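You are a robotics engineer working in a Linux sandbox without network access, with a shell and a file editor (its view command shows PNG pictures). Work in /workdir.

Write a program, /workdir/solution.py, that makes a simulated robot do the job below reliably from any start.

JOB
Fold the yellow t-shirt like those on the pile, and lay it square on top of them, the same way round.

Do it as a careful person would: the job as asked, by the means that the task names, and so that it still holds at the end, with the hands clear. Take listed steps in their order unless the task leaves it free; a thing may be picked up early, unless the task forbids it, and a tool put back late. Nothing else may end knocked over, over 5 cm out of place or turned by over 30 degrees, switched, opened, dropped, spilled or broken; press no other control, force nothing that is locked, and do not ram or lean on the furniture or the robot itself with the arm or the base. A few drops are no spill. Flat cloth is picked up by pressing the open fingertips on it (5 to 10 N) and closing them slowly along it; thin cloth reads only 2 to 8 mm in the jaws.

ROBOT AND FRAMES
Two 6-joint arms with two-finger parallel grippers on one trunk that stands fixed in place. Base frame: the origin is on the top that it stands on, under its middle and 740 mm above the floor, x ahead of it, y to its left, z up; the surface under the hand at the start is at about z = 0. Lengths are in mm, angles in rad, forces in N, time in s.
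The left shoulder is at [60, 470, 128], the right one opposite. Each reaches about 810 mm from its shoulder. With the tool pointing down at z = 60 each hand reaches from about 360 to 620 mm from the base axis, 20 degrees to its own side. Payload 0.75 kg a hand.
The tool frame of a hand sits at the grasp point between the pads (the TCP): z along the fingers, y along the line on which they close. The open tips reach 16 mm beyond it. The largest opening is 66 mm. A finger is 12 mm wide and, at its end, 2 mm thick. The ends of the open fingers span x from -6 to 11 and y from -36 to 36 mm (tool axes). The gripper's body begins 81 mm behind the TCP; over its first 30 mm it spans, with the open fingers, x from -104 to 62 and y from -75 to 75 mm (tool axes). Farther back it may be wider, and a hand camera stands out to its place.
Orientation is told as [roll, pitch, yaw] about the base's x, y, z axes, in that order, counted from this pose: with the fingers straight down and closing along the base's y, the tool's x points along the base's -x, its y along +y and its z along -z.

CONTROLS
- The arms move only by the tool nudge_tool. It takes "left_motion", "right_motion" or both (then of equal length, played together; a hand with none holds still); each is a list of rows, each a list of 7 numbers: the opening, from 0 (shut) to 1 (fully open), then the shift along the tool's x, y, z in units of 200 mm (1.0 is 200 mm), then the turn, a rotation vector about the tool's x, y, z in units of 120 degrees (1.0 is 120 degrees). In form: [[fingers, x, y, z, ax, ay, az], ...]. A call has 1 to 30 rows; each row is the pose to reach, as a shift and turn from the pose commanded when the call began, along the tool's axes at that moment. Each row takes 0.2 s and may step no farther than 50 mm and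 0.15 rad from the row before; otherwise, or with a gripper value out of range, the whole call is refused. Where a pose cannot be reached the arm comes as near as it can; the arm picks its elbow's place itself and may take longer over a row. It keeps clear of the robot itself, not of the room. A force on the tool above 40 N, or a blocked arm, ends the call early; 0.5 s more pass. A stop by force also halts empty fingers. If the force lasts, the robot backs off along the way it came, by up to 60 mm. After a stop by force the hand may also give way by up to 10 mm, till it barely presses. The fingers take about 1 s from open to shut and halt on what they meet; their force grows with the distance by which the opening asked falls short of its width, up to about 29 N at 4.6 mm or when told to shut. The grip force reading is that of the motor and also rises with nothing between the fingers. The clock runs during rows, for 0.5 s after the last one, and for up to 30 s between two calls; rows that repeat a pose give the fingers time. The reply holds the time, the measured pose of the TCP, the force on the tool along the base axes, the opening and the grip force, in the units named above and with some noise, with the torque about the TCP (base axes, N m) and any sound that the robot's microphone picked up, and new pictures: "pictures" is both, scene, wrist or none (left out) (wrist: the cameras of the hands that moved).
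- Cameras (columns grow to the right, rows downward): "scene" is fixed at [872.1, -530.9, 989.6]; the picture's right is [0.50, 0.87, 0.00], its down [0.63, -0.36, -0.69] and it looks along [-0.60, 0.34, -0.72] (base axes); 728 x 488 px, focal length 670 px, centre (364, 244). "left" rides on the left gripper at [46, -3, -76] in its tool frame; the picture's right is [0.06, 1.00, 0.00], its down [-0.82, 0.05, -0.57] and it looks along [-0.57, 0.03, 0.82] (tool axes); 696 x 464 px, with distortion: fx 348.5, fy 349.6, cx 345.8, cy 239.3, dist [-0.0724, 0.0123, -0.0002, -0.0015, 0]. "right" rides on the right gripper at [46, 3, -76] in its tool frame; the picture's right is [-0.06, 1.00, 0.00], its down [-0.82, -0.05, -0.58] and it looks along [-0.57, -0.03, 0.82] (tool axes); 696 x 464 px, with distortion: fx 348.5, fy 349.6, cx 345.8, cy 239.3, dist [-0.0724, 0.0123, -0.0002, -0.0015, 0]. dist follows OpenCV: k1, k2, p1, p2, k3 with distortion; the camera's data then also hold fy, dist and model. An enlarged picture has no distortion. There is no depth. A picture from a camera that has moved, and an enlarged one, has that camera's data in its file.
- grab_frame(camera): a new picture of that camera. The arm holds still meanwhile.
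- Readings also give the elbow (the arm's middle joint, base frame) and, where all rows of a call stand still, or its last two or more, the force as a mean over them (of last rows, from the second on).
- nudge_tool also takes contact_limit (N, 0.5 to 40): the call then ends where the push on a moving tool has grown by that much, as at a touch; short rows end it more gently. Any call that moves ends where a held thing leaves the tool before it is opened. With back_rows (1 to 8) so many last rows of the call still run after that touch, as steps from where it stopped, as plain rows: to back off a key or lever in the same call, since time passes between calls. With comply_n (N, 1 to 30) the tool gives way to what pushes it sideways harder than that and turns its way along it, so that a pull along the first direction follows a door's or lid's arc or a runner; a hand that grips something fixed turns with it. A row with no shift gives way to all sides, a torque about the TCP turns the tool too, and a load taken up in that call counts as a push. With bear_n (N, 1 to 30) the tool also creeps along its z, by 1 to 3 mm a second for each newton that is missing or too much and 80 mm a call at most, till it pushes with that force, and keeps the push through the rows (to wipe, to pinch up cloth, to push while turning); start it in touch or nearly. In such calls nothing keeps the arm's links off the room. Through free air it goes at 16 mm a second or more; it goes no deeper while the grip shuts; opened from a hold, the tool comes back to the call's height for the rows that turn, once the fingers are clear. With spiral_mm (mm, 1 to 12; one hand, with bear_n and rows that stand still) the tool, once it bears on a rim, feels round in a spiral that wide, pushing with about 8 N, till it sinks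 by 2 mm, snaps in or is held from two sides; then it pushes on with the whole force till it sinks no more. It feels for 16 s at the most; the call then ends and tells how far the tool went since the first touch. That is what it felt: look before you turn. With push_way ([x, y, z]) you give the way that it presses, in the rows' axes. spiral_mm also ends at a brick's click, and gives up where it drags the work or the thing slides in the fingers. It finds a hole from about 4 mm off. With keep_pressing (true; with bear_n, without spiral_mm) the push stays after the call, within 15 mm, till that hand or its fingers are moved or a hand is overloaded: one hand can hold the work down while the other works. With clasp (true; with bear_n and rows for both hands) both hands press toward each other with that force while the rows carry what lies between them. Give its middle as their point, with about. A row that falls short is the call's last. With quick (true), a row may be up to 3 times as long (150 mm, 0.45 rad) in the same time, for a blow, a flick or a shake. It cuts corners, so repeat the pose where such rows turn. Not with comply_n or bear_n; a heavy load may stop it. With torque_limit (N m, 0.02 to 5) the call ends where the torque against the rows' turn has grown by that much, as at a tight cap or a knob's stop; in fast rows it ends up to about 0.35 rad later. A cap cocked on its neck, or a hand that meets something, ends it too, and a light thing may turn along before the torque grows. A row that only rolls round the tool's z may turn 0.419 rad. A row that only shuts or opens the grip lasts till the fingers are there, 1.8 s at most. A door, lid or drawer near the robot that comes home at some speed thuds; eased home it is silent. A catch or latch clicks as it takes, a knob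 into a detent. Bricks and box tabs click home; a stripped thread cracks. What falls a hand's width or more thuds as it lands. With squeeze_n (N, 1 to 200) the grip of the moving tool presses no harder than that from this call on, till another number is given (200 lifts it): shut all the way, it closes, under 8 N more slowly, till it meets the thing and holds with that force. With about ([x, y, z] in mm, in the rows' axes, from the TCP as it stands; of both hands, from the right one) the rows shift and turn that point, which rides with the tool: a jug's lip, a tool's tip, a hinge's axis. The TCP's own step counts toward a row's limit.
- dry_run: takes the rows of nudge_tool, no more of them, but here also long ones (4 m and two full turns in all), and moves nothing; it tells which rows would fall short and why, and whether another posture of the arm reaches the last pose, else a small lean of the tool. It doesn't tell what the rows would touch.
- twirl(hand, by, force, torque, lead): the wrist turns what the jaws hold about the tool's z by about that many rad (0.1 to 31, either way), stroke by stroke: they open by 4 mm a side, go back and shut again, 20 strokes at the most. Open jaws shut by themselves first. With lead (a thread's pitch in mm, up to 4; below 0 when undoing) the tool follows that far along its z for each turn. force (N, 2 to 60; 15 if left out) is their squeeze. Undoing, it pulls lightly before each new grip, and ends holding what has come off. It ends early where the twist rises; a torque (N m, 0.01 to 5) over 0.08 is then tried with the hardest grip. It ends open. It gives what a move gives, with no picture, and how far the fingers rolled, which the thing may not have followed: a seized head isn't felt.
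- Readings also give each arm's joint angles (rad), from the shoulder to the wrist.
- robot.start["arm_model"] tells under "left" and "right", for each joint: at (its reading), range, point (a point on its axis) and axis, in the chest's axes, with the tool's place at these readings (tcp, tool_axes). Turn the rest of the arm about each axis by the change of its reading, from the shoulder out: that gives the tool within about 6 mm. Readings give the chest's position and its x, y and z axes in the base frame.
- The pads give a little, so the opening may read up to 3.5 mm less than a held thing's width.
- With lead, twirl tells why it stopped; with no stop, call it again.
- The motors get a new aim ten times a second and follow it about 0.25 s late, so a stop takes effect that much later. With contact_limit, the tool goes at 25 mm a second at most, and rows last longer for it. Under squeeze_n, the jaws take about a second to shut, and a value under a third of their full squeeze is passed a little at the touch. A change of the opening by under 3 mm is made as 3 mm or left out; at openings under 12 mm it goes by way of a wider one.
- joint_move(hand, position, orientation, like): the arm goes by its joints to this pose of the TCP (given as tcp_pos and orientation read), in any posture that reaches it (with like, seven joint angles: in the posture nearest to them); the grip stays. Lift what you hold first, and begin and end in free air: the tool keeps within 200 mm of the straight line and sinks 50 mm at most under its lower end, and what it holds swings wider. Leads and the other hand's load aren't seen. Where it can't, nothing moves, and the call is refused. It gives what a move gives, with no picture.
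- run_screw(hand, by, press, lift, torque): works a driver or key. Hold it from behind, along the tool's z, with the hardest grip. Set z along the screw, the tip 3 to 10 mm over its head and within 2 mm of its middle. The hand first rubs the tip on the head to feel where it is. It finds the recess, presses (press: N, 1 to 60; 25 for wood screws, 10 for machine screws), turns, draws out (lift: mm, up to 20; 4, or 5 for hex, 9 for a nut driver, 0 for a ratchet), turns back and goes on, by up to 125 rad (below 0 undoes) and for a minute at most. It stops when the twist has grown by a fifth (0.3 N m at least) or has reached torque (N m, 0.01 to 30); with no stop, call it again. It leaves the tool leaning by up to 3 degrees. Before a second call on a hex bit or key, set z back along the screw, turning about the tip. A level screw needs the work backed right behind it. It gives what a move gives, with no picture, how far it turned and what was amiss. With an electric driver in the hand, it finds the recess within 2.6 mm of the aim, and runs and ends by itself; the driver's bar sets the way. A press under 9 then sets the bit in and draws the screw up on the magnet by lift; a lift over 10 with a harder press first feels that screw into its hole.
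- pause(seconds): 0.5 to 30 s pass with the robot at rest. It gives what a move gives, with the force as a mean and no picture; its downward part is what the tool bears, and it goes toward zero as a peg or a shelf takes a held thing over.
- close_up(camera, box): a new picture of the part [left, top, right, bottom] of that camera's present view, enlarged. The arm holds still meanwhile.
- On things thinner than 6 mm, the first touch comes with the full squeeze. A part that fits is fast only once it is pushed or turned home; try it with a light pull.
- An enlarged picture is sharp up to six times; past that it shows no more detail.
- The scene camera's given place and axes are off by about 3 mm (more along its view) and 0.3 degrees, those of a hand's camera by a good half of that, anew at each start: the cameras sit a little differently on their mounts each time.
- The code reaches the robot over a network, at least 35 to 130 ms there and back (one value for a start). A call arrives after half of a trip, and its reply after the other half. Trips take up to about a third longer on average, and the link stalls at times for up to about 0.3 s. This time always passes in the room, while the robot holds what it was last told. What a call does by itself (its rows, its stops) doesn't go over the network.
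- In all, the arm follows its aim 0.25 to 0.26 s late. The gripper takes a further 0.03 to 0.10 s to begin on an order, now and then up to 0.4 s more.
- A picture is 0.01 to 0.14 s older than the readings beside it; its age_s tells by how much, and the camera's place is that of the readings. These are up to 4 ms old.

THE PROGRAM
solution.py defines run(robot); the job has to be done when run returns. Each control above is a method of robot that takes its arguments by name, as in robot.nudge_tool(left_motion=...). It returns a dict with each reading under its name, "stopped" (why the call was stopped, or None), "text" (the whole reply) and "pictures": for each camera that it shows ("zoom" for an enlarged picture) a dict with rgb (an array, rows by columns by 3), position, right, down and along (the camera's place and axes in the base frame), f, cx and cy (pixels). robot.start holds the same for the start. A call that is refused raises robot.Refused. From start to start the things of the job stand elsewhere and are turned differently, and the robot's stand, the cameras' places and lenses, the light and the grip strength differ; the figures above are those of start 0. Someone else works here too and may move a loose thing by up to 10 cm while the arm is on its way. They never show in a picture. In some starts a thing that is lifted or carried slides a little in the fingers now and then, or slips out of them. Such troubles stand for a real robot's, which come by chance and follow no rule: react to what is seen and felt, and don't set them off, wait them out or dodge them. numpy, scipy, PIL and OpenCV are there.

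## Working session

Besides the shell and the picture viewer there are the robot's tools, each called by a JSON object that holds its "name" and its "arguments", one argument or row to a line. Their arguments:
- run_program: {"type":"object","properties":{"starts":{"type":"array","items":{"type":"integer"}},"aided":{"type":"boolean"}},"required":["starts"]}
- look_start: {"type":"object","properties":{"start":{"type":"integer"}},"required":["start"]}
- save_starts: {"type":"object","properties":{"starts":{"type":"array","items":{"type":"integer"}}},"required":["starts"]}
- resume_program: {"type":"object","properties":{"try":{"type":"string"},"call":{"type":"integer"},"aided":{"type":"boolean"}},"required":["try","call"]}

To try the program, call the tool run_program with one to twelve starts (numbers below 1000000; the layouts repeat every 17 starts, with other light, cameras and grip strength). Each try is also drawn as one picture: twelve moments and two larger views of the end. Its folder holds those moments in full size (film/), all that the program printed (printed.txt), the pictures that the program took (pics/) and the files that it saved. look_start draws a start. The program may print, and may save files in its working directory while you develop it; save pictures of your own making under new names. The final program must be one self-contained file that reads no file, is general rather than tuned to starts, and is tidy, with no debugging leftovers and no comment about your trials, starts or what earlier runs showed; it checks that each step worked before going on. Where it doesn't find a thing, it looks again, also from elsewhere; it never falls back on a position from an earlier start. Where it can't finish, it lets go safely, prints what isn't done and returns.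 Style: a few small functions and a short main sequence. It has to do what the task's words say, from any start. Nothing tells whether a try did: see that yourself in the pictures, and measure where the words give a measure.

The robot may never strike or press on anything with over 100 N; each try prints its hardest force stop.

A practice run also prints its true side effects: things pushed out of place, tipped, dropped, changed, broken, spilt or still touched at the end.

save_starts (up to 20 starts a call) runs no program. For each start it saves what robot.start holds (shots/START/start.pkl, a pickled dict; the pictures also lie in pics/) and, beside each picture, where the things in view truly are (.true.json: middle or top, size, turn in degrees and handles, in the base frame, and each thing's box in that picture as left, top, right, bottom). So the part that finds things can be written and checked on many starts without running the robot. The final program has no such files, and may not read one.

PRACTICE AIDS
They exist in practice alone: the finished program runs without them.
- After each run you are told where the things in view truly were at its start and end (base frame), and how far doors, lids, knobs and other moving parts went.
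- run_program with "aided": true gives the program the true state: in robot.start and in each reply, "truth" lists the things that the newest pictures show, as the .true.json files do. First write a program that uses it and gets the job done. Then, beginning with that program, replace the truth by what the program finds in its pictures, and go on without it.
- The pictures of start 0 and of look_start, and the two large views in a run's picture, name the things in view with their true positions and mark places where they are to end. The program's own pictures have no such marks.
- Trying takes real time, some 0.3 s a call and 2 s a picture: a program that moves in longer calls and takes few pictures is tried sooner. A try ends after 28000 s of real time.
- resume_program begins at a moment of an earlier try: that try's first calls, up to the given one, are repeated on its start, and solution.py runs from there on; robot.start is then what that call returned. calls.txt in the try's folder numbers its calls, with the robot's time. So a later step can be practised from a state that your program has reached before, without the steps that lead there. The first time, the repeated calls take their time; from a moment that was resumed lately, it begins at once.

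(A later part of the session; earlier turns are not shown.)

```bash
cd /workdir/dev; cat final.sh; ./final.sh; wc -l /workdir/solution.py
```

```text
#!/bin/bash
cd /workdir/dev; cat core.py vision.py shapes.py hands.py unfold.py fold.py main.py | grep -v '# dev$' > ../solution.py; python3 -m py_compile ../solution.py && echo built final; wc -l ../solution.py
built final
1123 ../solution.py
1123 /workdir/solution.py
```

```bash
cd /workdir; sed -n 1,420p solution.py
```

```text
"""Folds the yellow t-shirt and lays it on the pile.

The shirt is hung from both hands and drawn down on the table till it lies flat, face up. Its sides are tucked
under, and the strip is lifted by its middle and laid double on the pile, which is pushed within reach of both
hands for this and then back. The result is measured; a shirt that is not neat is taken off and folded anew.
"""
from contextlib import suppress

import cv2
import numpy as np
from scipy import ndimage, optimize
from scipy.spatial.transform import Rotation

ATTEMPTS, ROUNDS = 10, 20  # of the whole job, and of spreading the shirt out in each
PATIENCE = 2000  # s, after which no new attempt is begun
HANDS = ("left", "right")
SIDE = {"left": 1.0, "right": -1.0}
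FINGERS_DOWN = np.diag([-1.0, 1.0, -1.0])
UPPER_ARM, FOREARM, WRIST_TO_TIPS, TCP_TO_TIPS = 305.9, 300.0, 216.0, 16.0
USUAL_POSTURE = [0.4, -0.4, 0.0, 1.5, 0.0, 2.0, 0.2]
HULL = np.array([(x, y, z) for x, y in ((-104, 0), (-50, 0), (0, -75), (0, 75), (62, 0)) for z in (-81, -120)]
                + [(x, y, z) for x, y in ((-35, 0), (35, 0), (0, -35), (0, 35)) for z in (-170, -216)] + [(0, 0, 0)])


class Hitch(Exception):
    """A step did not go as it should."""


# ---------------------------------------------------------------- geometry

def vec(*a):
    return np.array(a, float)


def norm(v):
    return float(np.linalg.norm(v))


def unit(v):
    return v / (np.linalg.norm(v, axis=-1, keepdims=True) + 1e-9)


def rot(v):
    return cv2.Rodrigues(v)[0]


def rotvec(m):
    return Rotation.from_matrix(m).as_rotvec()


def at(xy, z):
    return vec(xy[0], xy[1], z)


def angle(v):
    return np.arctan2(v[1], v[0])


def way(a):
    return vec(np.cos(a), np.sin(a))


def wrap(a, period=2 * np.pi):
    return (a + period / 2) % period - period / 2


class Frame:
    """A level frame: an origin, and a turn from the base's axes."""

    def __init__(self, origin, turn):
        self.origin, self.turn = np.array(origin, float), turn
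        self.axes = np.array([way(turn), way(turn + np.pi / 2)])

    def world(self, points):
        return self.origin + np.asarray(points, float) @ self.axes

    def local(self, points):
        return (points - self.origin) @ self.axes.T


# ---------------------------------------------------------------- arms

def shoulder(hand):
    return vec(60, 470 * SIDE[hand], 128)


def heading(hand, p):
    return angle(p[:2] - shoulder(hand)[:2])


def joints(hand, tips, axes):
    """Joint angles for a pose of the fingertips, or None where the wrist is out of reach."""
    w = tips - WRIST_TO_TIPS * axes[:, 2] - shoulder(hand)
    span = norm(w)
    if not 170 < span < 605:
        return None
    bend = np.arccos((span ** 2 - UPPER_ARM ** 2 - FOREARM ** 2) / (2 * UPPER_ARM * FOREARM))
    lean = np.arctan2(np.hypot(w[0], w[1]), w[2]) - np.arctan2(FOREARM * np.sin(bend), UPPER_ARM + FOREARM * np.cos(bend))
    m = (rot(vec(0, 0, angle(w))) @ rot(vec(0, lean + bend, 0))).T @ axes
    return vec(angle(w), lean - 0.197, bend + 0.197, np.arctan2(m[1, 2], m[0, 2]),
               np.arccos(np.clip(m[2, 2], -1, 1)), np.arctan2(m[2, 1], -m[2, 0]))


def tool_axes(yaw, lean):
    """Fingers down and turned by yaw, the tips then swung toward the level vector lean by its length."""
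    return rot(vec(lean[1], -lean[0], 0)) @ rot(vec(0, 0, yaw)) @ FINGERS_DOWN


def stretched(hand, p, yaw, lean):
    """The lean, with as little added outward as brings p within reach. The elbow is kept bent unless that straightens the wrist."""
    out = way(heading(hand, p))

    def fits(extra):
        q = joints(hand, p, tool_axes(yaw, lean + extra * out))
        return q is not None and q[4] < 2.0 and q[2] > 0.42 + np.clip(q[4] * np.cos(q[3]) - 0.3, 0, 0.1 + 0.25 * np.clip(p[2] / 150, 0, 1))

    if fits(0):
        return lean
    high = next((t for t in np.arange(0.1, 2.3, 0.1) if fits(t)), None)
    if high is None:
        d = p - shoulder(hand)
        return out * np.arctan2(np.hypot(d[0], d[1]), -d[2])
    low = high - 0.1
    for _ in range(5):
        mid = (low + high) / 2
        low, high = (low, mid) if fits(mid) else (mid, high)
    return lean + high * out


def eased(hand, p, yaw, lean):
    """The nearest lean that reaches p and keeps the wrist off the trunk."""
    wrist = p - WRIST_TO_TIPS * tool_axes(yaw, lean)[:, 2] - shoulder(hand)
    return stretched(hand, p, yaw, lean - vec(max(0.28 * abs(wrist[1]) - wrist[0], 0) / WRIST_TO_TIPS, 0))


def clearance(rows):
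    """How near the bodies of the two hands come to each other in these rows."""
    hulls = [np.array([p + HULL @ axes.T for p, axes, _ in part]) for part in rows.values()]
    return np.linalg.norm(hulls[0][:, :, None] - hulls[1][:, None], axis=-1).min() if len(hulls) == 2 else np.inf


class Aim:
    """Where a hand is to be: place of the fingertips, yaw, lean of the fingers and opening (0 to 1)."""

    def __init__(self, p, yaw, lean=(0, 0), grip=0.0):
        self.p, self.yaw, self.lean, self.grip = np.array(p, float), yaw, np.array(lean, float), grip

    def but(self, **changes):
        return Aim(**{**vars(self), **changes})

    def high(self, z):
        return self.but(p=at(self.p, z))

    def toward(self, other, t):
        return Aim(**{k: v + t * (vars(other)[k] - v) for k, v in vars(self).items()})

    def pose(self, hand):
        """Place and axes of the TCP, short of where arm and wrist would lock straight."""
        out = self.p - shoulder(hand)
        p = shoulder(hand) + out * min(1, 790 / norm(out))
        axes = tool_axes(self.yaw, eased(hand, p, self.yaw, self.lean))
        return p - TCP_TO_TIPS * axes[:, 2], axes


def parked(hand):
    return Aim(vec(260, 380 * SIDE[hand], 330), -0.25 * SIDE[hand], grip=1.0)


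class Arms:
    """Moves the hands along lists of aims and keeps track of what they were last told."""

    def __init__(self, robot):
        self.robot, self.reply = robot, robot.start
        self.aim, self.told = {}, {}
        for hand in HANDS:
            self.resync(hand, 1.0 if self.gap(hand) > 15 else 0.0)

    def gap(self, hand):
        return self.reply[hand + "_finger_gap"]

    def read(self, hand):
        turn = Rotation.from_euler("xyz", self.reply[hand + "_orientation"]).as_matrix()
        return vec(*self.reply[hand + "_tcp_pos"]), turn @ FINGERS_DOWN

    def tips(self, hand):
        p, axes = self.read(hand)
        return p + TCP_TO_TIPS * axes[:, 2]

    def resync(self, hand, grip):
        """Takes the readings for what the hand was told."""
        p, axes = self.told[hand] = self.read(hand)
        lean = unit(axes[:2, 2]) * np.arccos(np.clip(-axes[2, 2], -1, 1))
        upright = rot(vec(-lean[1], lean[0], 0)) @ axes
        yaw = heading(hand, p) + wrap(angle(-upright[:, 0]) - heading(hand, p))
        self.aim[hand] = Aim(self.tips(hand), yaw, lean, grip)

    def adopt(self, hand, share):
        """Lets the command lead the hand's later aims by this share of what it lags now."""
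        p, axes = self.told[hand]
        self.told[hand] = (p + share * (self.read(hand)[0] - p), axes)

    def settle(self, hands):
        """Reckons the next move from where the hands are, so that it makes up for their lag."""
        for hand in hands:
            self.adopt(hand, 1.0)
            self.aim[hand] = self.aim[hand].but(p=self.tips(hand))

    def rows(self, paths, step, turn=0.14):
        """Cuts the paths into rows of even pace that both hands play together."""
        dense = {hand: [(*self.told[hand], self.aim[hand])] for hand in paths}
        for k in range(max(len(path) for path in paths.values())):
            ends = {h: (dense[h][-1][2], path[min(k, len(path) - 1)]) for h, path in paths.items()}
            n = 1 + int(max(norm(b.p - a.p) / 8 + (abs(b.yaw - a.yaw) + norm(b.lean - a.lean)) / 0.04 for a, b in ends.values()))
            for hand, (a, b) in ends.items():
                dense[hand] += [(*c.pose(hand), c) for c in (a.toward(b, t) for t in np.arange(1, n + 1) / n)]
        cost = np.max([[max(norm(b[0] - a[0]) / step, norm(rotvec(a[1].T @ b[1])) / turn, 1e-4)
                        for a, b in zip(d, d[1:])] for d in dense.values()], axis=0)
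        clock = np.r_[0, np.cumsum(cost)]
        count = int(np.ceil(clock[-1]))
        rows = {hand: [] for hand in paths}
        for s in np.interp(np.arange(1, count + 1) * clock[-1] / count, clock, np.arange(len(clock))):
            i = min(int(s), len(clock) - 2)
            for hand, d in dense.items():
                (p, axes, a), (q, later, b), t = d[i], d[i + 1], s - i
                rows[hand].append((p + t * (q - p), axes @ rot(t * rotvec(axes.T @ later)), a.toward(b, t)))
        return rows

    def play(self, rows, pictures="none", learn=0.3, **options):
        """Sends the rows; a call that is stopped or falls short is a hitch."""
        count = len(next(iter(rows.values())))
        for i in range(0, count, 30):
            motions = {}
            for hand, part in rows.items():
                p0, axes0 = self.told[hand]
                motions[hand + "_motion"] = [
                    np.r_[np.clip(a.grip, 0, 1), axes0.T @ (p - p0) / 200, rotvec(axes0.T @ axes) / np.radians(120)].tolist()
                    for p, axes, a in part[i:i + 30]]
            try:
                self.reply = self.robot.nudge_tool(**motions, pictures=pictures if i + 30 >= count else "none", **options)
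            except self.robot.Refused as refusal:
                raise Hitch(f"a move was refused: {refusal}")
            ends = {hand: part[i:i + 30][-1] for hand, part in rows.items()}
            short = "out of reach" in self.reply["text"]
            if self.reply["stopped"] or short and any(norm(self.read(h)[0] - end[0]) > 30 for h, end in ends.items()):
                for hand, part in rows.items():
                    self.resync(hand, part[i][2].grip)
                raise Hitch(self.reply["stopped"] or "a hand fell short")
            for hand, (p, axes, aim) in ends.items():
                self.told[hand], self.aim[hand] = self.read(hand) if short else (p, axes), aim
                self.adopt(hand, learn)

    def move(self, paths, step=46.0, rest=0, **options):
        rows = self.rows(paths, step)
        self.play({hand: part + part[-1:] * rest for hand, part in rows.items()}, **options)

    def travel(self, paths, **options):
        """Moves empty hands: together, or one after the other where they would come too near."""
        orders = [paths]
        if len(paths) == 2:
            orders += [{a: paths[a], b: [self.aim[b]] * len(paths[a]) + paths[b]} for a, b in (HANDS, HANDS[::-1])]
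        self.move(max(orders, key=lambda order: min(clearance(self.rows(order, 46.0)), 55)), **options)

    def park(self, hand):
        aim = self.aim[hand]
        if norm(aim.p - parked(hand).p) > 40:
            self.move({hand: [aim.high(max(aim.p[2], 150)), parked(hand)]})

    def untwist(self, hand):
        """Takes a hand whose wrist has turned over, or is about to, back to its usual posture."""
        _, _, _, _, roll, pitch, twist = self.reply[hand + "_joint angles"]
        if pitch * np.cos(roll) < 0.12 or abs(twist) > 3:
            p, axes = parked(hand).pose(hand)
            turn = Rotation.from_matrix(axes @ FINGERS_DOWN).as_euler("xyz")
            try:
                self.reply = self.robot.joint_move(hand=hand, position=p.tolist(), orientation=turn.tolist(), like=USUAL_POSTURE)
            except self.robot.Refused as refusal:
                raise Hitch(f"a move was refused: {refusal}")
            self.resync(hand, 1.0)

    def grip(self, hands, opening):
        self.play({h: [(*self.told[h], self.aim[h].but(grip=opening))] * 2 for h in hands}, learn=0)

    def part(self, force):
        """Lets the hands creep apart for a while, till they pull with that force."""
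        push = self.told["left"][1].T @ vec(0, 1, 0)
        self.play({h: [(*self.told[h], self.aim[h])] * 7 for h in HANDS}, bear_n=force, push_way=push.tolist(), learn=0)
        for hand in HANDS:
            self.told[hand] = (self.read(hand)[0], self.told[hand][1])
            self.aim[hand] = self.aim[hand].but(p=self.tips(hand))

    def pressure(self, hand):
        return self.reply[hand + "_wrist_force"][2]

    def holds(self, hand):
        return self.aim[hand].grip == 0 and self.gap(hand) > 1.0


# ---------------------------------------------------------------- cameras

CELL = 2.0
GRID = np.stack(np.meshgrid(np.arange(40, 800, CELL), np.arange(-700, 660, CELL), indexing="ij"), -1)
YELLOW, RED, GREEN, TABLE, DARK = 1, 2, 3, 4, 5


def disc(radius):
    return cv2.getStructuringElement(cv2.MORPH_ELLIPSE, (2 * int(radius) + 1,) * 2)


def balanced(rgb):
    """The picture's channels without the camera's colour cast, which is judged by the blue table."""
    smooth = cv2.GaussianBlur(rgb, (0, 0), 0.7).astype(np.float32)
    some = smooth[::4, ::4].reshape(-1, 3) + 1
    most = some.max(axis=1)
    some = some[(most > 0.45 * np.percentile(most, 75)) & (most < 252) & (some[:, 2] > 0.97 * some[:, :2].max(axis=1))]
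    if len(some) < 600:
        return cv2.split(smooth)
    blueness = some[:, 2] / some[:, 0]
    table = np.median(some[blueness >= np.median(blueness)], axis=0)
    due = np.clip(vec(0.78, 1, 1.24) * table[1], 0.8 * table, 1.2 * table) * min(1, 185 / table[1])
    return [np.interp(smooth[..., c], (0, table[c], 255), (0, due[c], 255)) for c in range(3)]


def colours(rgb):
    """A colour class for each pixel (0: none of them)."""
    red, green, blue = balanced(rgb)
    most, least = np.max([red, green, blue], axis=0), np.min([red, green, blue], axis=0)
    tinge = np.where(most > 251, 0.35, 1) * most
    warm = (red - blue > 0.2 * tinge) & (red - blue > 48 * tinge / (most + 1)) & (red > 0.9 * green)
    kind = np.zeros(red.shape, np.uint8)
    kind[(blue - red > np.maximum(0.1 * most, 20)) | (least > 222)] = TABLE
    kind[(green - red > 0.12 * tinge) & (green - blue > 0.08 * tinge)] = GREEN
    reddish = red - green > 2 * (green - blue)
    kind[warm & ~reddish] = YELLOW
    kind[warm & reddish & (red - green > 0.26 * most)] = RED
    kind[most < max(50, 0.3 * np.percentile(most, 75))] = DARK
    return kind


class View:
    """A picture with its camera."""

    def __init__(self, picture):
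        self.rgb = np.ascontiguousarray(picture["rgb"], np.uint8)
        self.place = np.array(picture["position"], float)
        self.axes = np.array([picture["right"], picture["down"], picture["along"]], float).T
        self.lens = np.array([[picture["f"], 0, picture["cx"]], [0, picture.get("fy", picture["f"]), picture["cy"]], [0, 0, 1]])
        self.dist = np.array(picture.get("dist", np.zeros(5)), float)
        self.kind = colours(self.rgb)

    def rays(self, pixels):
        flat = cv2.undistortPoints(np.asarray(pixels, float).reshape(-1, 1, 2), self.lens, self.dist)[:, 0]
        return np.c_[flat, np.ones(len(flat))] @ self.axes.T

    def ground(self, pixels, z=0.0):
        return land(self.place, self.rays(pixels), z)

    def pixels(self, points):
        d = (points - self.place) @ self.axes
        depth = np.maximum(d[..., 2], 1)
        x, y = d[..., 0] / depth, d[..., 1] / depth
        k1, k2, p1, p2, k3 = self.dist
        r2 = x * x + y * y
        s = 1 + r2 * (k1 + r2 * (k2 + r2 * k3))
        u = self.lens[0, 0] * (x * s + 2 * p1 * x * y + p2 * (r2 + 2 * x * x)) + self.lens[0, 2]
        v = self.lens[1, 1] * (y * s + 2 * p2 * x * y + p1 * (r2 + 2 * y * y)) + self.lens[1, 2]
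        return np.where(r2 < 2.5, u, -9).astype(np.float32), v.astype(np.float32)

    def plan(self, image, z, how=cv2.INTER_NEAREST, grid=GRID):
        """The image as seen from straight above, all of it taken to lie at height z."""
        return cv2.remap(image, *self.pixels(np.dstack([grid, np.full(grid.shape[:2], z)])), how)

    def seam_pixels(self):
        top = cv2.erode(cv2.morphologyEx((self.kind == TABLE).astype(np.uint8), cv2.MORPH_CLOSE, disc(2)), disc(5))
        grey = cv2.GaussianBlur(self.rgb.mean(axis=2, dtype=np.float32), (0, 0), 0.7)
        dip = cv2.morphologyEx(grey, cv2.MORPH_BLACKHAT, disc(3)) / (cv2.blur(grey, (15, 15)) + 1)
        rows, columns = np.nonzero((dip > 0.09) & (top > 0))
        return np.c_[columns, rows][::1 + len(rows) // 1500].astype(float)


def land(place, rays, z=0.0):
    return place[:2] + rays[:, :2] * ((z - place[2]) / np.minimum(rays[:, 2], -1e-3))[:, None]


def find_seams(view):
    """Offset and spacing of the joints between the table's boards, which run along y; None if none show."""
    pixels = view.seam_pixels()
    if len(pixels) < 60:
        return None
    x = view.ground(pixels)[:, 0]
    x = x[(x > 0) & (x < 700)]
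    found = []
    for pitch in np.arange(100, 300, 0.5):
        count = np.bincount((x % pitch / pitch * 100).astype(int), minlength=100)
        count = ndimage.gaussian_filter1d(count * 1.0, 300 / pitch, mode="wrap") / pitch
        found.append((count.max(), (count.argmax() + 0.5) * pitch / 100, pitch))
    return vec(*max(found)[1:])


def seam_rays(view):
    pixels = view.seam_pixels()
    if not len(pixels):
        return np.zeros((0, 3))
    rays = view.rays(pixels)
    rays /= np.linalg.norm(rays, axis=1)[:, None]
    return rays[rays[:, 2] < -0.45]


def seam_misfit(view, rays, fix, seams):
    turned = rays @ rot(fix[:3]).T
    return wrap(land(view.place + fix[3:], turned)[:, 0] - seams[0], seams[1]) * turned[:, 2] ** 2


def level(views, seams, loose=False):
    """Corrects hand cameras' poses till the seams lie where they belong; with loose, refines the seams too."""
    seen = [(v, r) for v, r in ((v, seam_rays(v)) for v in views) if len(r) > 60]
    if seams is None or not seen:
        return seams
    spread = vec(0.06, 0.06, 0.06, 4, 4, 4)
    slack = vec(6, 2.5) if loose else vec(1e-3, 1e-3)
```

```bash
cd /workdir; sed -n 420,780p solution.py
```

```text
    def lines(x):
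        pitch = seams[1] + slack[1] * x[-1]
        return vec(seams[0] + slack[0] * x[-2] - round((400 - seams[0]) / seams[1]) * (pitch - seams[1]), pitch)

    def cost(x, scale):
        fits = [np.tanh(seam_misfit(v, r, fix * spread, lines(x)) / scale) * np.sqrt(600 / len(r))
                for (v, r), fix in zip(seen, x[:-2].reshape(-1, 6))]
        return np.concatenate(fits + [x])

    steps = np.arange(-2.1, 2.2, 0.3) + 0.01
    x = np.concatenate([min((vec(0, b, c, 0, 0, 0) for b in steps for c in steps),
                            key=lambda f: np.sum(np.tanh(seam_misfit(v, r, f * spread, seams) / 10) ** 2) * 100 / len(r) + f @ f)
                        for v, r in seen] + [np.zeros(2)])
    for scale in (10, 4, 1.5):
        x = optimize.least_squares(cost, x, args=(scale,), max_nfev=15).x
    for (view, rays), fix in zip(seen, x[:-2].reshape(-1, 6) * spread):
        if np.mean(np.abs(seam_misfit(view, rays, fix, lines(x))) < 2) > 0.6:
            view.axes, view.place = rot(fix[:3]) @ view.axes, view.place + fix[3:]
    return lines(x)


# ---------------------------------------------------------------- shapes on the table

def cover(mask, points):
    """The mask's values at these points of the table."""
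    cells = (np.asarray(points) - GRID[0, 0]) / CELL
    return ndimage.map_coordinates(mask.astype(np.float32), np.moveaxis(cells, -1, 0), order=1)


def patch(x0, x1, y0, y1, step=6.0):
    return np.stack(np.meshgrid(np.arange(x0, x1, step), np.arange(y0, y1, step)), -1).reshape(-1, 2)


def painted(views, kinds, z):
    """Where most views that see the place, the nearer counting more, show one of these colours at height z."""
    votes = np.zeros(GRID.shape[:2])
    for view in views:
        weight = (np.sum((GRID - view.place[:2]) ** 2, -1) + view.place[2] ** 2) ** -3.0
        clear = cv2.erode(cv2.morphologyEx((~np.isin(view.kind, (0, DARK))).astype(np.uint8), cv2.MORPH_CLOSE, disc(2)), disc(2))
        vote = np.where(np.isin(view.kind, kinds), 1, -1 * (view.kind != 0)) * clear
        votes += weight * view.plan(vote.astype(np.float32), z, cv2.INTER_LINEAR)
    return (votes > 0) & (GRID[..., 0] < 735)


def blob(mask, least=6000):
    """The large patch of a mask that lies most in front of the robot, holes filled; None if there is none."""
    mask = cv2.morphologyEx(cv2.morphologyEx(mask.astype(np.uint8), cv2.MORPH_CLOSE, disc(1)), cv2.MORPH_OPEN, disc(1))
    labels, count = ndimage.label(mask)
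    parts = [part for part in (labels == i + 1 for i in range(count)) if area(part) > least]
    if not parts:
        return None
    return ndimage.binary_fill_holes(min(parts, key=lambda part: norm(GRID[part].mean(0) - vec(330, -100))))


def area(mask):
    return np.count_nonzero(mask) * CELL ** 2


def outline(mask):
    """The mask's rim as evenly spaced points, 2 mm apart."""
    rim = max(cv2.findContours(mask.astype(np.uint8), cv2.RETR_EXTERNAL, cv2.CHAIN_APPROX_NONE)[0], key=len)[:, 0]
    points = ndimage.gaussian_filter1d(GRID[rim[:, 1], rim[:, 0]], 1.5, axis=0, mode="wrap")
    run = np.r_[0, np.cumsum(np.linalg.norm(np.diff(points, axis=0), axis=1))]
    return np.stack([np.interp(np.arange(0, run[-1], 2.0), run, c) for c in points.T], -1)


def corners(mask):
    """Each corner of the mask: its place, the way inward, and its sharpness (0 straight, 0.7 square, 1 a spike)."""
    rim = outline(mask)
    inward = (unit(np.roll(rim, 17, 0) - rim) + unit(np.roll(rim, -17, 0) - rim)) / 2
    sharp = np.linalg.norm(inward, axis=1) * (cover(mask, rim + 9 * unit(inward)) > 0.5)
    peaks = np.flatnonzero((sharp == ndimage.maximum_filter1d(sharp, 21, mode="wrap")) & (sharp > 0.12))
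    return [(rim[i], unit(inward[i]), sharp[i]) for i in peaks]


class Box:
    """The rectangle that a roughly square-lying mask fills: frame at its middle, length (x) and width (y)."""

    def __init__(self, mask):
        self.mask, points = mask, GRID[mask]

        def bounds(turn):
            return np.percentile(Frame((0, 0), turn).local(points), (1.5, 98.5), axis=0)

        turn = min(np.radians(np.arange(-35, 35.1, 1)), key=lambda t: np.prod(np.diff(bounds(t), axis=0)))
        self.size = np.diff(bounds(turn), axis=0)[0] / 0.97
        self.frame = Frame(Frame((0, 0), turn).world(bounds(turn).mean(0)), turn)
        self.fill = area(mask) / np.prod(self.size)
        self.points = self.frame.local(points)

    def jut(self, axis, sense):
        """How far anything sticks out beyond the run of one side."""
        along, out = self.points[:, 1 - axis], sense * self.points[:, axis]
        half = self.size[1 - axis] / 2 - 15
        return out.max() - np.median([out[np.abs(along - t) < 2].max(initial=0.0) for t in np.arange(-half, half, 4)])


# A flat t-shirt with its collar toward +x, from the middle of its hem; one half of the outline.
BODY = [(0, 165), (242, 165), (380, 134), (431, 62), (417, 0)]
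SLEEVE = [(242, 165), (240, 204), (330, 246), (380, 134)]


def pattern(half):
    """Points round an outline that is given by its half, and how deep inside it each lies; the hem's end is left out."""
    rim = np.float32(half + [(x, -y) for x, y in half[::-1]])
    points = patch(40, 470, -282, 283)
    return points, np.array([cv2.pointPolygonTest(rim, (float(x), float(y)), True) for x, y in points])


class Spread:
    """How well a mask matches a shirt lying flat with its hem toward the robot."""

    def __init__(self, mask):
        (points, depth), sleeved = pattern(BODY), pattern(BODY[:1] + SLEEVE + BODY[3:])[1]
        inside, around = points[depth > 0], points[(sleeved < 0) & (sleeved > -30)]
        soft = ndimage.gaussian_filter(mask * 1.0, 3)

        def misfit(f):
            frame = Frame(f[:2], f[2] / 200)
            return cover(soft, frame.world(around)).sum() - cover(soft, frame.world(inside)).sum()

        start = np.r_[GRID[mask].mean(0) - vec(215, 0), 0]
        best = optimize.minimize(misfit, start, method="Nelder-Mead",
                                 options=dict(initial_simplex=start + np.r_[np.zeros((1, 3)), 20 * np.eye(3)], xatol=0.5)).x
        self.frame = Frame(best[:2], best[2] / 200)
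        covered = cover(mask, self.frame.world(points)) > 0.5
        self.bare = np.mean(~covered[depth > 10])
        self.stray = np.mean(covered[sleeved < -20])
        self.bare_collar = np.max(depth * ~covered * (points[:, 0] > 370) * (np.abs(points[:, 1]) < 100))
        self.short = 6 * np.mean([np.sum(cover(mask, self.frame.world(patch(6, 96, y, y + 1))) < 0.5) for y in (-90, -30, 30, 90)])
        self.neck = neck(self.frame.local(GRID[mask]))
        self.flaw = max(self.bare / 0.012, self.stray / 0.01, self.bare_collar / 20, self.short / 22)


def hem_likeness(mask, p, q):
    """0 to 1: how much the mask to the left of the line from p to q looks like the square end of the shirt's body."""
    width = norm(q - p)
    frame = Frame(p, angle(q - p))

    def share(*box):
        return cover(mask, frame.world(patch(*box, step=8.0))).mean()

    flanks = sum(weight * share(x, x + 30, y, y + 105) for x in (-50, width + 20) for y, weight in ((0, 0.3), (105, 0.07)))
    flaws = 3 * (1 - share(15, width - 15, 15, 120)) + 0.5 * share(0, width, -45, -15) + flanks
    return np.clip(1.1 - 3.1 * flaws, 0, 1) * np.exp(-((width - 285) / 54) ** 4)


def drift(view, mask, p, z, kinds=(YELLOW, RED)):
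    """How far from where the mask has it the cloth round p lies in a close view."""
    near = p + np.stack(np.meshgrid(*[np.arange(-44, 45, CELL)] * 2, indexing="ij"), -1)
    kind = view.plan(view.kind, z, grid=near)
    seen = np.isin(kind, kinds) * 1.0 - (kind == TABLE)
    shifts = patch(-24, 25, -24, 25, step=2.0)
    fits = np.array([np.sum(seen * (2 * cover(mask, near - shift) - 1)) for shift in shifts]) / (np.abs(seen).sum() + 1)
    best = np.argmax(fits - 2e-4 * np.sum(shifts ** 2, axis=1))
    if fits[best] < 0.5:
        raise Hitch("the cloth is no longer where it was seen")
    return at(shifts[best] * (fits[best] > 0.78), 0)


def creases(view, box, z):
    """How much darker than the cloth beside them the deepest creases below the collar look, from 0 to 1."""
    local = patch(-140, 140, -140, 140, step=2.0).reshape(140, 140, 2)
    plain = view.plan(view.kind, z, grid=box.frame.world(local)) == YELLOW
    inside = (cv2.erode(plain.astype(np.uint8), disc(5)) > 0) & (local[..., 0] < box.size[0] / 2 - 60)
    if not inside.any():
        return 1.0
    shade = cv2.GaussianBlur(view.plan(view.rgb[..., 1].astype(np.float32), z, cv2.INTER_LINEAR, box.frame.world(local)), (0, 0), 1.2)
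    shade = np.where(plain, shade, np.median(shade[inside]))
    return np.percentile((cv2.morphologyEx(shade, cv2.MORPH_BLACKHAT, disc(7)) / (shade + 1))[inside], 98)


def edge(points, axis, low, high, sense=1):
    """The farthest that the points reach along an axis, of those between low and high on the other."""
    band = points[(points[:, 1 - axis] > low) & (points[:, 1 - axis] < high), axis]
    if len(band) < 20:
        raise Hitch("an edge of the shirt is not where it should be")
    return sense * np.percentile(sense * band, 99)


def section(points, low, high):
    """Middle and width of the points between low and high along x."""
    left, right = (edge(points, 1, low, high, sense) for sense in (1, -1))
    return vec((low + high) / 2, (left + right) / 2), left - right


def neck(points):
    """How far to the side the collar lies in the end of these points toward +x, by its two tips; infinite if none show."""
    across = np.arange(-120, 121, 2)
    reach = ndimage.gaussian_filter1d([points[np.abs(points[:, 1] - y) < 1.5, 0].max(initial=0.0) for y in across], 1.2)
    depth, middle = max(((reach[i] + reach[j]) / 2 - np.median(reach[i + 5:j - 4]), (across[i] + across[j]) / 2)
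                        for i in range(len(across)) for j in range(i + 40, min(i + 62, len(across))) if abs(reach[i] - reach[j]) < 40)
    return middle if depth > 4 else np.inf


# ---------------------------------------------------------------- looking

class Eyes:
    """Looks at the table with the hand cameras."""

    def __init__(self, arms):
        self.arms = arms
        pictures = arms.robot.start["pictures"]
        self.seams = level([View(pictures[hand]) for hand in HANDS], find_seams(View(pictures["scene"])), loose=True)
        self.pile_edge = GRID[..., 1].min()

    def views(self, aims):
        arms = self.arms
        arms.travel({h: [arms.aim[h].high(max(arms.aim[h].p[2], 120)), aim] for h, aim in aims.items()}, rest=1, pictures="wrist")
        views = [View(arms.reply["pictures"][hand]) for hand in aims]
        level(views, self.seams)
        return views

    def shirt(self, z=4.0):
        """The shirt's mask; also notes where its print shows and where the pile begins."""
        for x, y, spread in ((200, 0, 200), (260, 120, 230), (260, -150, 230)):
            views = self.views({h: Aim(vec(x, y + spread * SIDE[h], 395), -0.25 * SIDE[h], (-0.15, 0), 1.0) for h in HANDS})
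            mask, pile = blob(painted(views, (YELLOW, RED), z)), blob(painted(views, (GREEN,), PILE_TOP - 14))
            if pile is not None:
                self.pile_edge = np.percentile(GRID[pile][:, 1], 99) + 10
            if mask is not None:
                red = painted(views, (RED,), z) & mask
                self.print_shows = area(red) > 1200
                self.chest = np.median(GRID[red if self.print_shows else mask], axis=0)
                return mask
        raise Hitch("the yellow shirt is not to be seen")

    def from_above(self, place):
        """The right hand's view straight down on that place."""
        self.arms.park("left")
        yaw = min(np.pi, heading("right", place - vec(100, 0)) + 2.8)
        return self.views({"right": Aim(at(place, 400), yaw, -0.5 * way(yaw), 1.0)})[0]


# ---------------------------------------------------------------- handling cloth

PILE_TOP = 42.0


def pinch_aim(hand, p, yaw, lean, opening):
    """A hand set on p with both fingertips level, turned and leaning as little more than asked as reach needs; None if out of reach."""
    if norm(p - shoulder(hand)[:2]) > 760:
        return None
    options = [(abs(d) + 0.7 * abs(tip - lean), yaw + d, tip) for d in np.arange(-16, 17) / 10 for tip in np.r_[lean, np.arange(-8, 9) / 10] if tip >= lean or not lean]
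    for _, turned, tip in sorted(options):
        turned = heading(hand, p) + wrap(turned - heading(hand, p))
        q = joints(hand, at(p, 8), tool_axes(turned, tip * way(turned)))
        if q is not None and abs(q[0]) < 1.3 and q[1] < 1.2 and q[2] > 0.53 and q[4] * np.cos(q[3]) > 0.3 and abs(q[5]) < 2.8:
            return Aim(at(p, 0), turned, tip * way(turned), opening)
    return None


def press(arms, aims, z):
    """Presses the fingertips lightly on what lies under them. The arms are stiffer near their shoulders."""
    arms.settle(aims)
    give = {h: (norm(aim.p[:2] - shoulder(h)[:2]) / 575) ** 1.4 / 1.2 for h, aim in aims.items()}
    heights = dict.fromkeys(aims, z)
    for least in (12, 10, 8, 8):
        arms.move({h: [aims[h].high(height)] for h, height in heights.items()}, step=13, rest=1, learn=0)
        heights = {h: height - (15 - arms.pressure(h)) * give[h] for h, height in heights.items() if not least < arms.pressure(h) < 20}
        if not heights:
            break


def pinch(arms, aims, mask, z=0.0):
    """Takes the cloth with each hand; one that comes away empty tries again, nearer to the cloth's middle."""
    if None in aims.values():
        raise Hitch("the cloth is out of reach")
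    arms.travel({h: [aim.high(z + 105), aim.high(z + 34)] for h, aim in aims.items()}, rest=1, pictures="wrist")
    aims = {h: aim.but(p=aim.p + drift(View(arms.reply["pictures"][h]), mask, aim.p[:2], z + 5)) for h, aim in aims.items()}
    for _ in range(3):
        press(arms, aims, z)
        arms.grip(aims, 0.0)
        aims = {h: aim.but(p=aim.p + at(10 * unit(GRID[mask].mean(0) - aim.p[:2]), 0), grip=aim.grip + 0.1) for h, aim in aims.items() if not arms.holds(h)}
        if not aims:
            return
        arms.grip(aims, 0.6)
        arms.move({h: [arms.aim[h].high(z + 60), aim.high(z + 34)] for h, aim in aims.items()}, rest=1)
    raise Hitch("a pinch missed the cloth")


def check_hold(arms):
    if not all(arms.holds(hand) for hand in HANDS):
        raise Hitch("the cloth slipped from a hand")


def set_down(arms, paths, step):
    """Carries the cloth along the paths, and makes up for what the hands lag at the end."""
    arms.move({h: path[:-1] + [path[-1].high(path[-1].p[2] + 14)] for h, path in paths.items()}, step=step)
    arms.settle(paths)
    arms.move({h: path[-1:] for h, path in paths.items()}, learn=0)
    check_hold(arms)


def release(arms, wipes):
    """Opens the hands and draws each off along its wipe, which lays over what it had pinched up."""
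    arms.grip(wipes, 0.3)
    arms.move({h: [arms.aim[h].but(p=arms.aim[h].p + at(wipe + more * unit(wipe), up), grip=grip)
                   for more, up, grip in ((0, 2, 0.3), (14, 26, 0.7), (16, 70, 0.8))] for h, wipe in wipes.items()}, step=15)


def inward_lean(width):
    """How far two hands have to lean to get that close together."""
    return float(np.clip((250 - width) / 200, 0, 0.65))


def abreast(middle, turn, width, z, lean=0.0):
    """Both hands on a line, which lies along y at turn 0, closing across it."""
    left = way(turn + np.pi / 2)
    return {h: Aim(at(middle + SIDE[h] * left * width / 2, z), turn - SIDE[h] * np.pi / 2, -SIDE[h] * left * max(lean, inward_lean(width))) for h in HANDS}


def by_hand(stations):
    return {hand: [station[hand] for station in stations] for hand in HANDS}


def carry(arms, stations, **options):
    arms.move(by_hand(stations), **options)


def span(arms):
    """Middle, turn and length of the line between the hands."""
    left, right = (arms.tips(hand)[:2] for hand in HANDS)
    return (left + right) / 2, wrap(angle(left - right) - np.pi / 2), norm(left - right)


def let_go(arms):
    """Sets down whatever hangs from the hands, opens them and lifts them clear."""
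    if any(arms.holds(h) and arms.tips(h)[2] > 90 for h in HANDS):
        with suppress(Hitch):
            width = np.clip(span(arms)[2], 200, 330)
            carry(arms, [abreast(vec(x, 50), 0, width, z) for x, z in ((300, max(arms.tips("left")[2], 330)), (480, 50))], step=35)
    for hand in HANDS:
        with suppress(Hitch):
            arms.grip([hand], 0.9)
    for hand in HANDS:
        with suppress(Hitch):
            arms.move({hand: [arms.aim[hand].high(max(arms.aim[hand].p[2], 120))]}, step=25)
        with suppress(Hitch):
            arms.untwist(hand)


# ---------------------------------------------------------------- spreading the shirt out

def pair_aims(left, right):
    """Aims for pinching two points together; None where the hands can't."""
    turn = wrap(angle(left - right) - np.pi / 2)
    for lean in inward_lean(norm(left - right)) + vec(0, 0.12, 0.25):
        aims = {h: pinch_aim(h, p, turn - SIDE[h] * np.pi / 2, lean, 0.5) for h, p in zip(HANDS, (left, right))}
        if abs(turn) > 1.9 or None in aims.values():
            return None
        if clearance({h: [(*aim.pose(h), aim)] for h, aim in aims.items()}) > 45:
            return aims
    return None


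def off_line(p, ends):
    a, b = ends
    return norm(p - a - np.clip((p - a) @ (b - a) / norm(b - a) ** 2, 0, 1) * (b - a))
```

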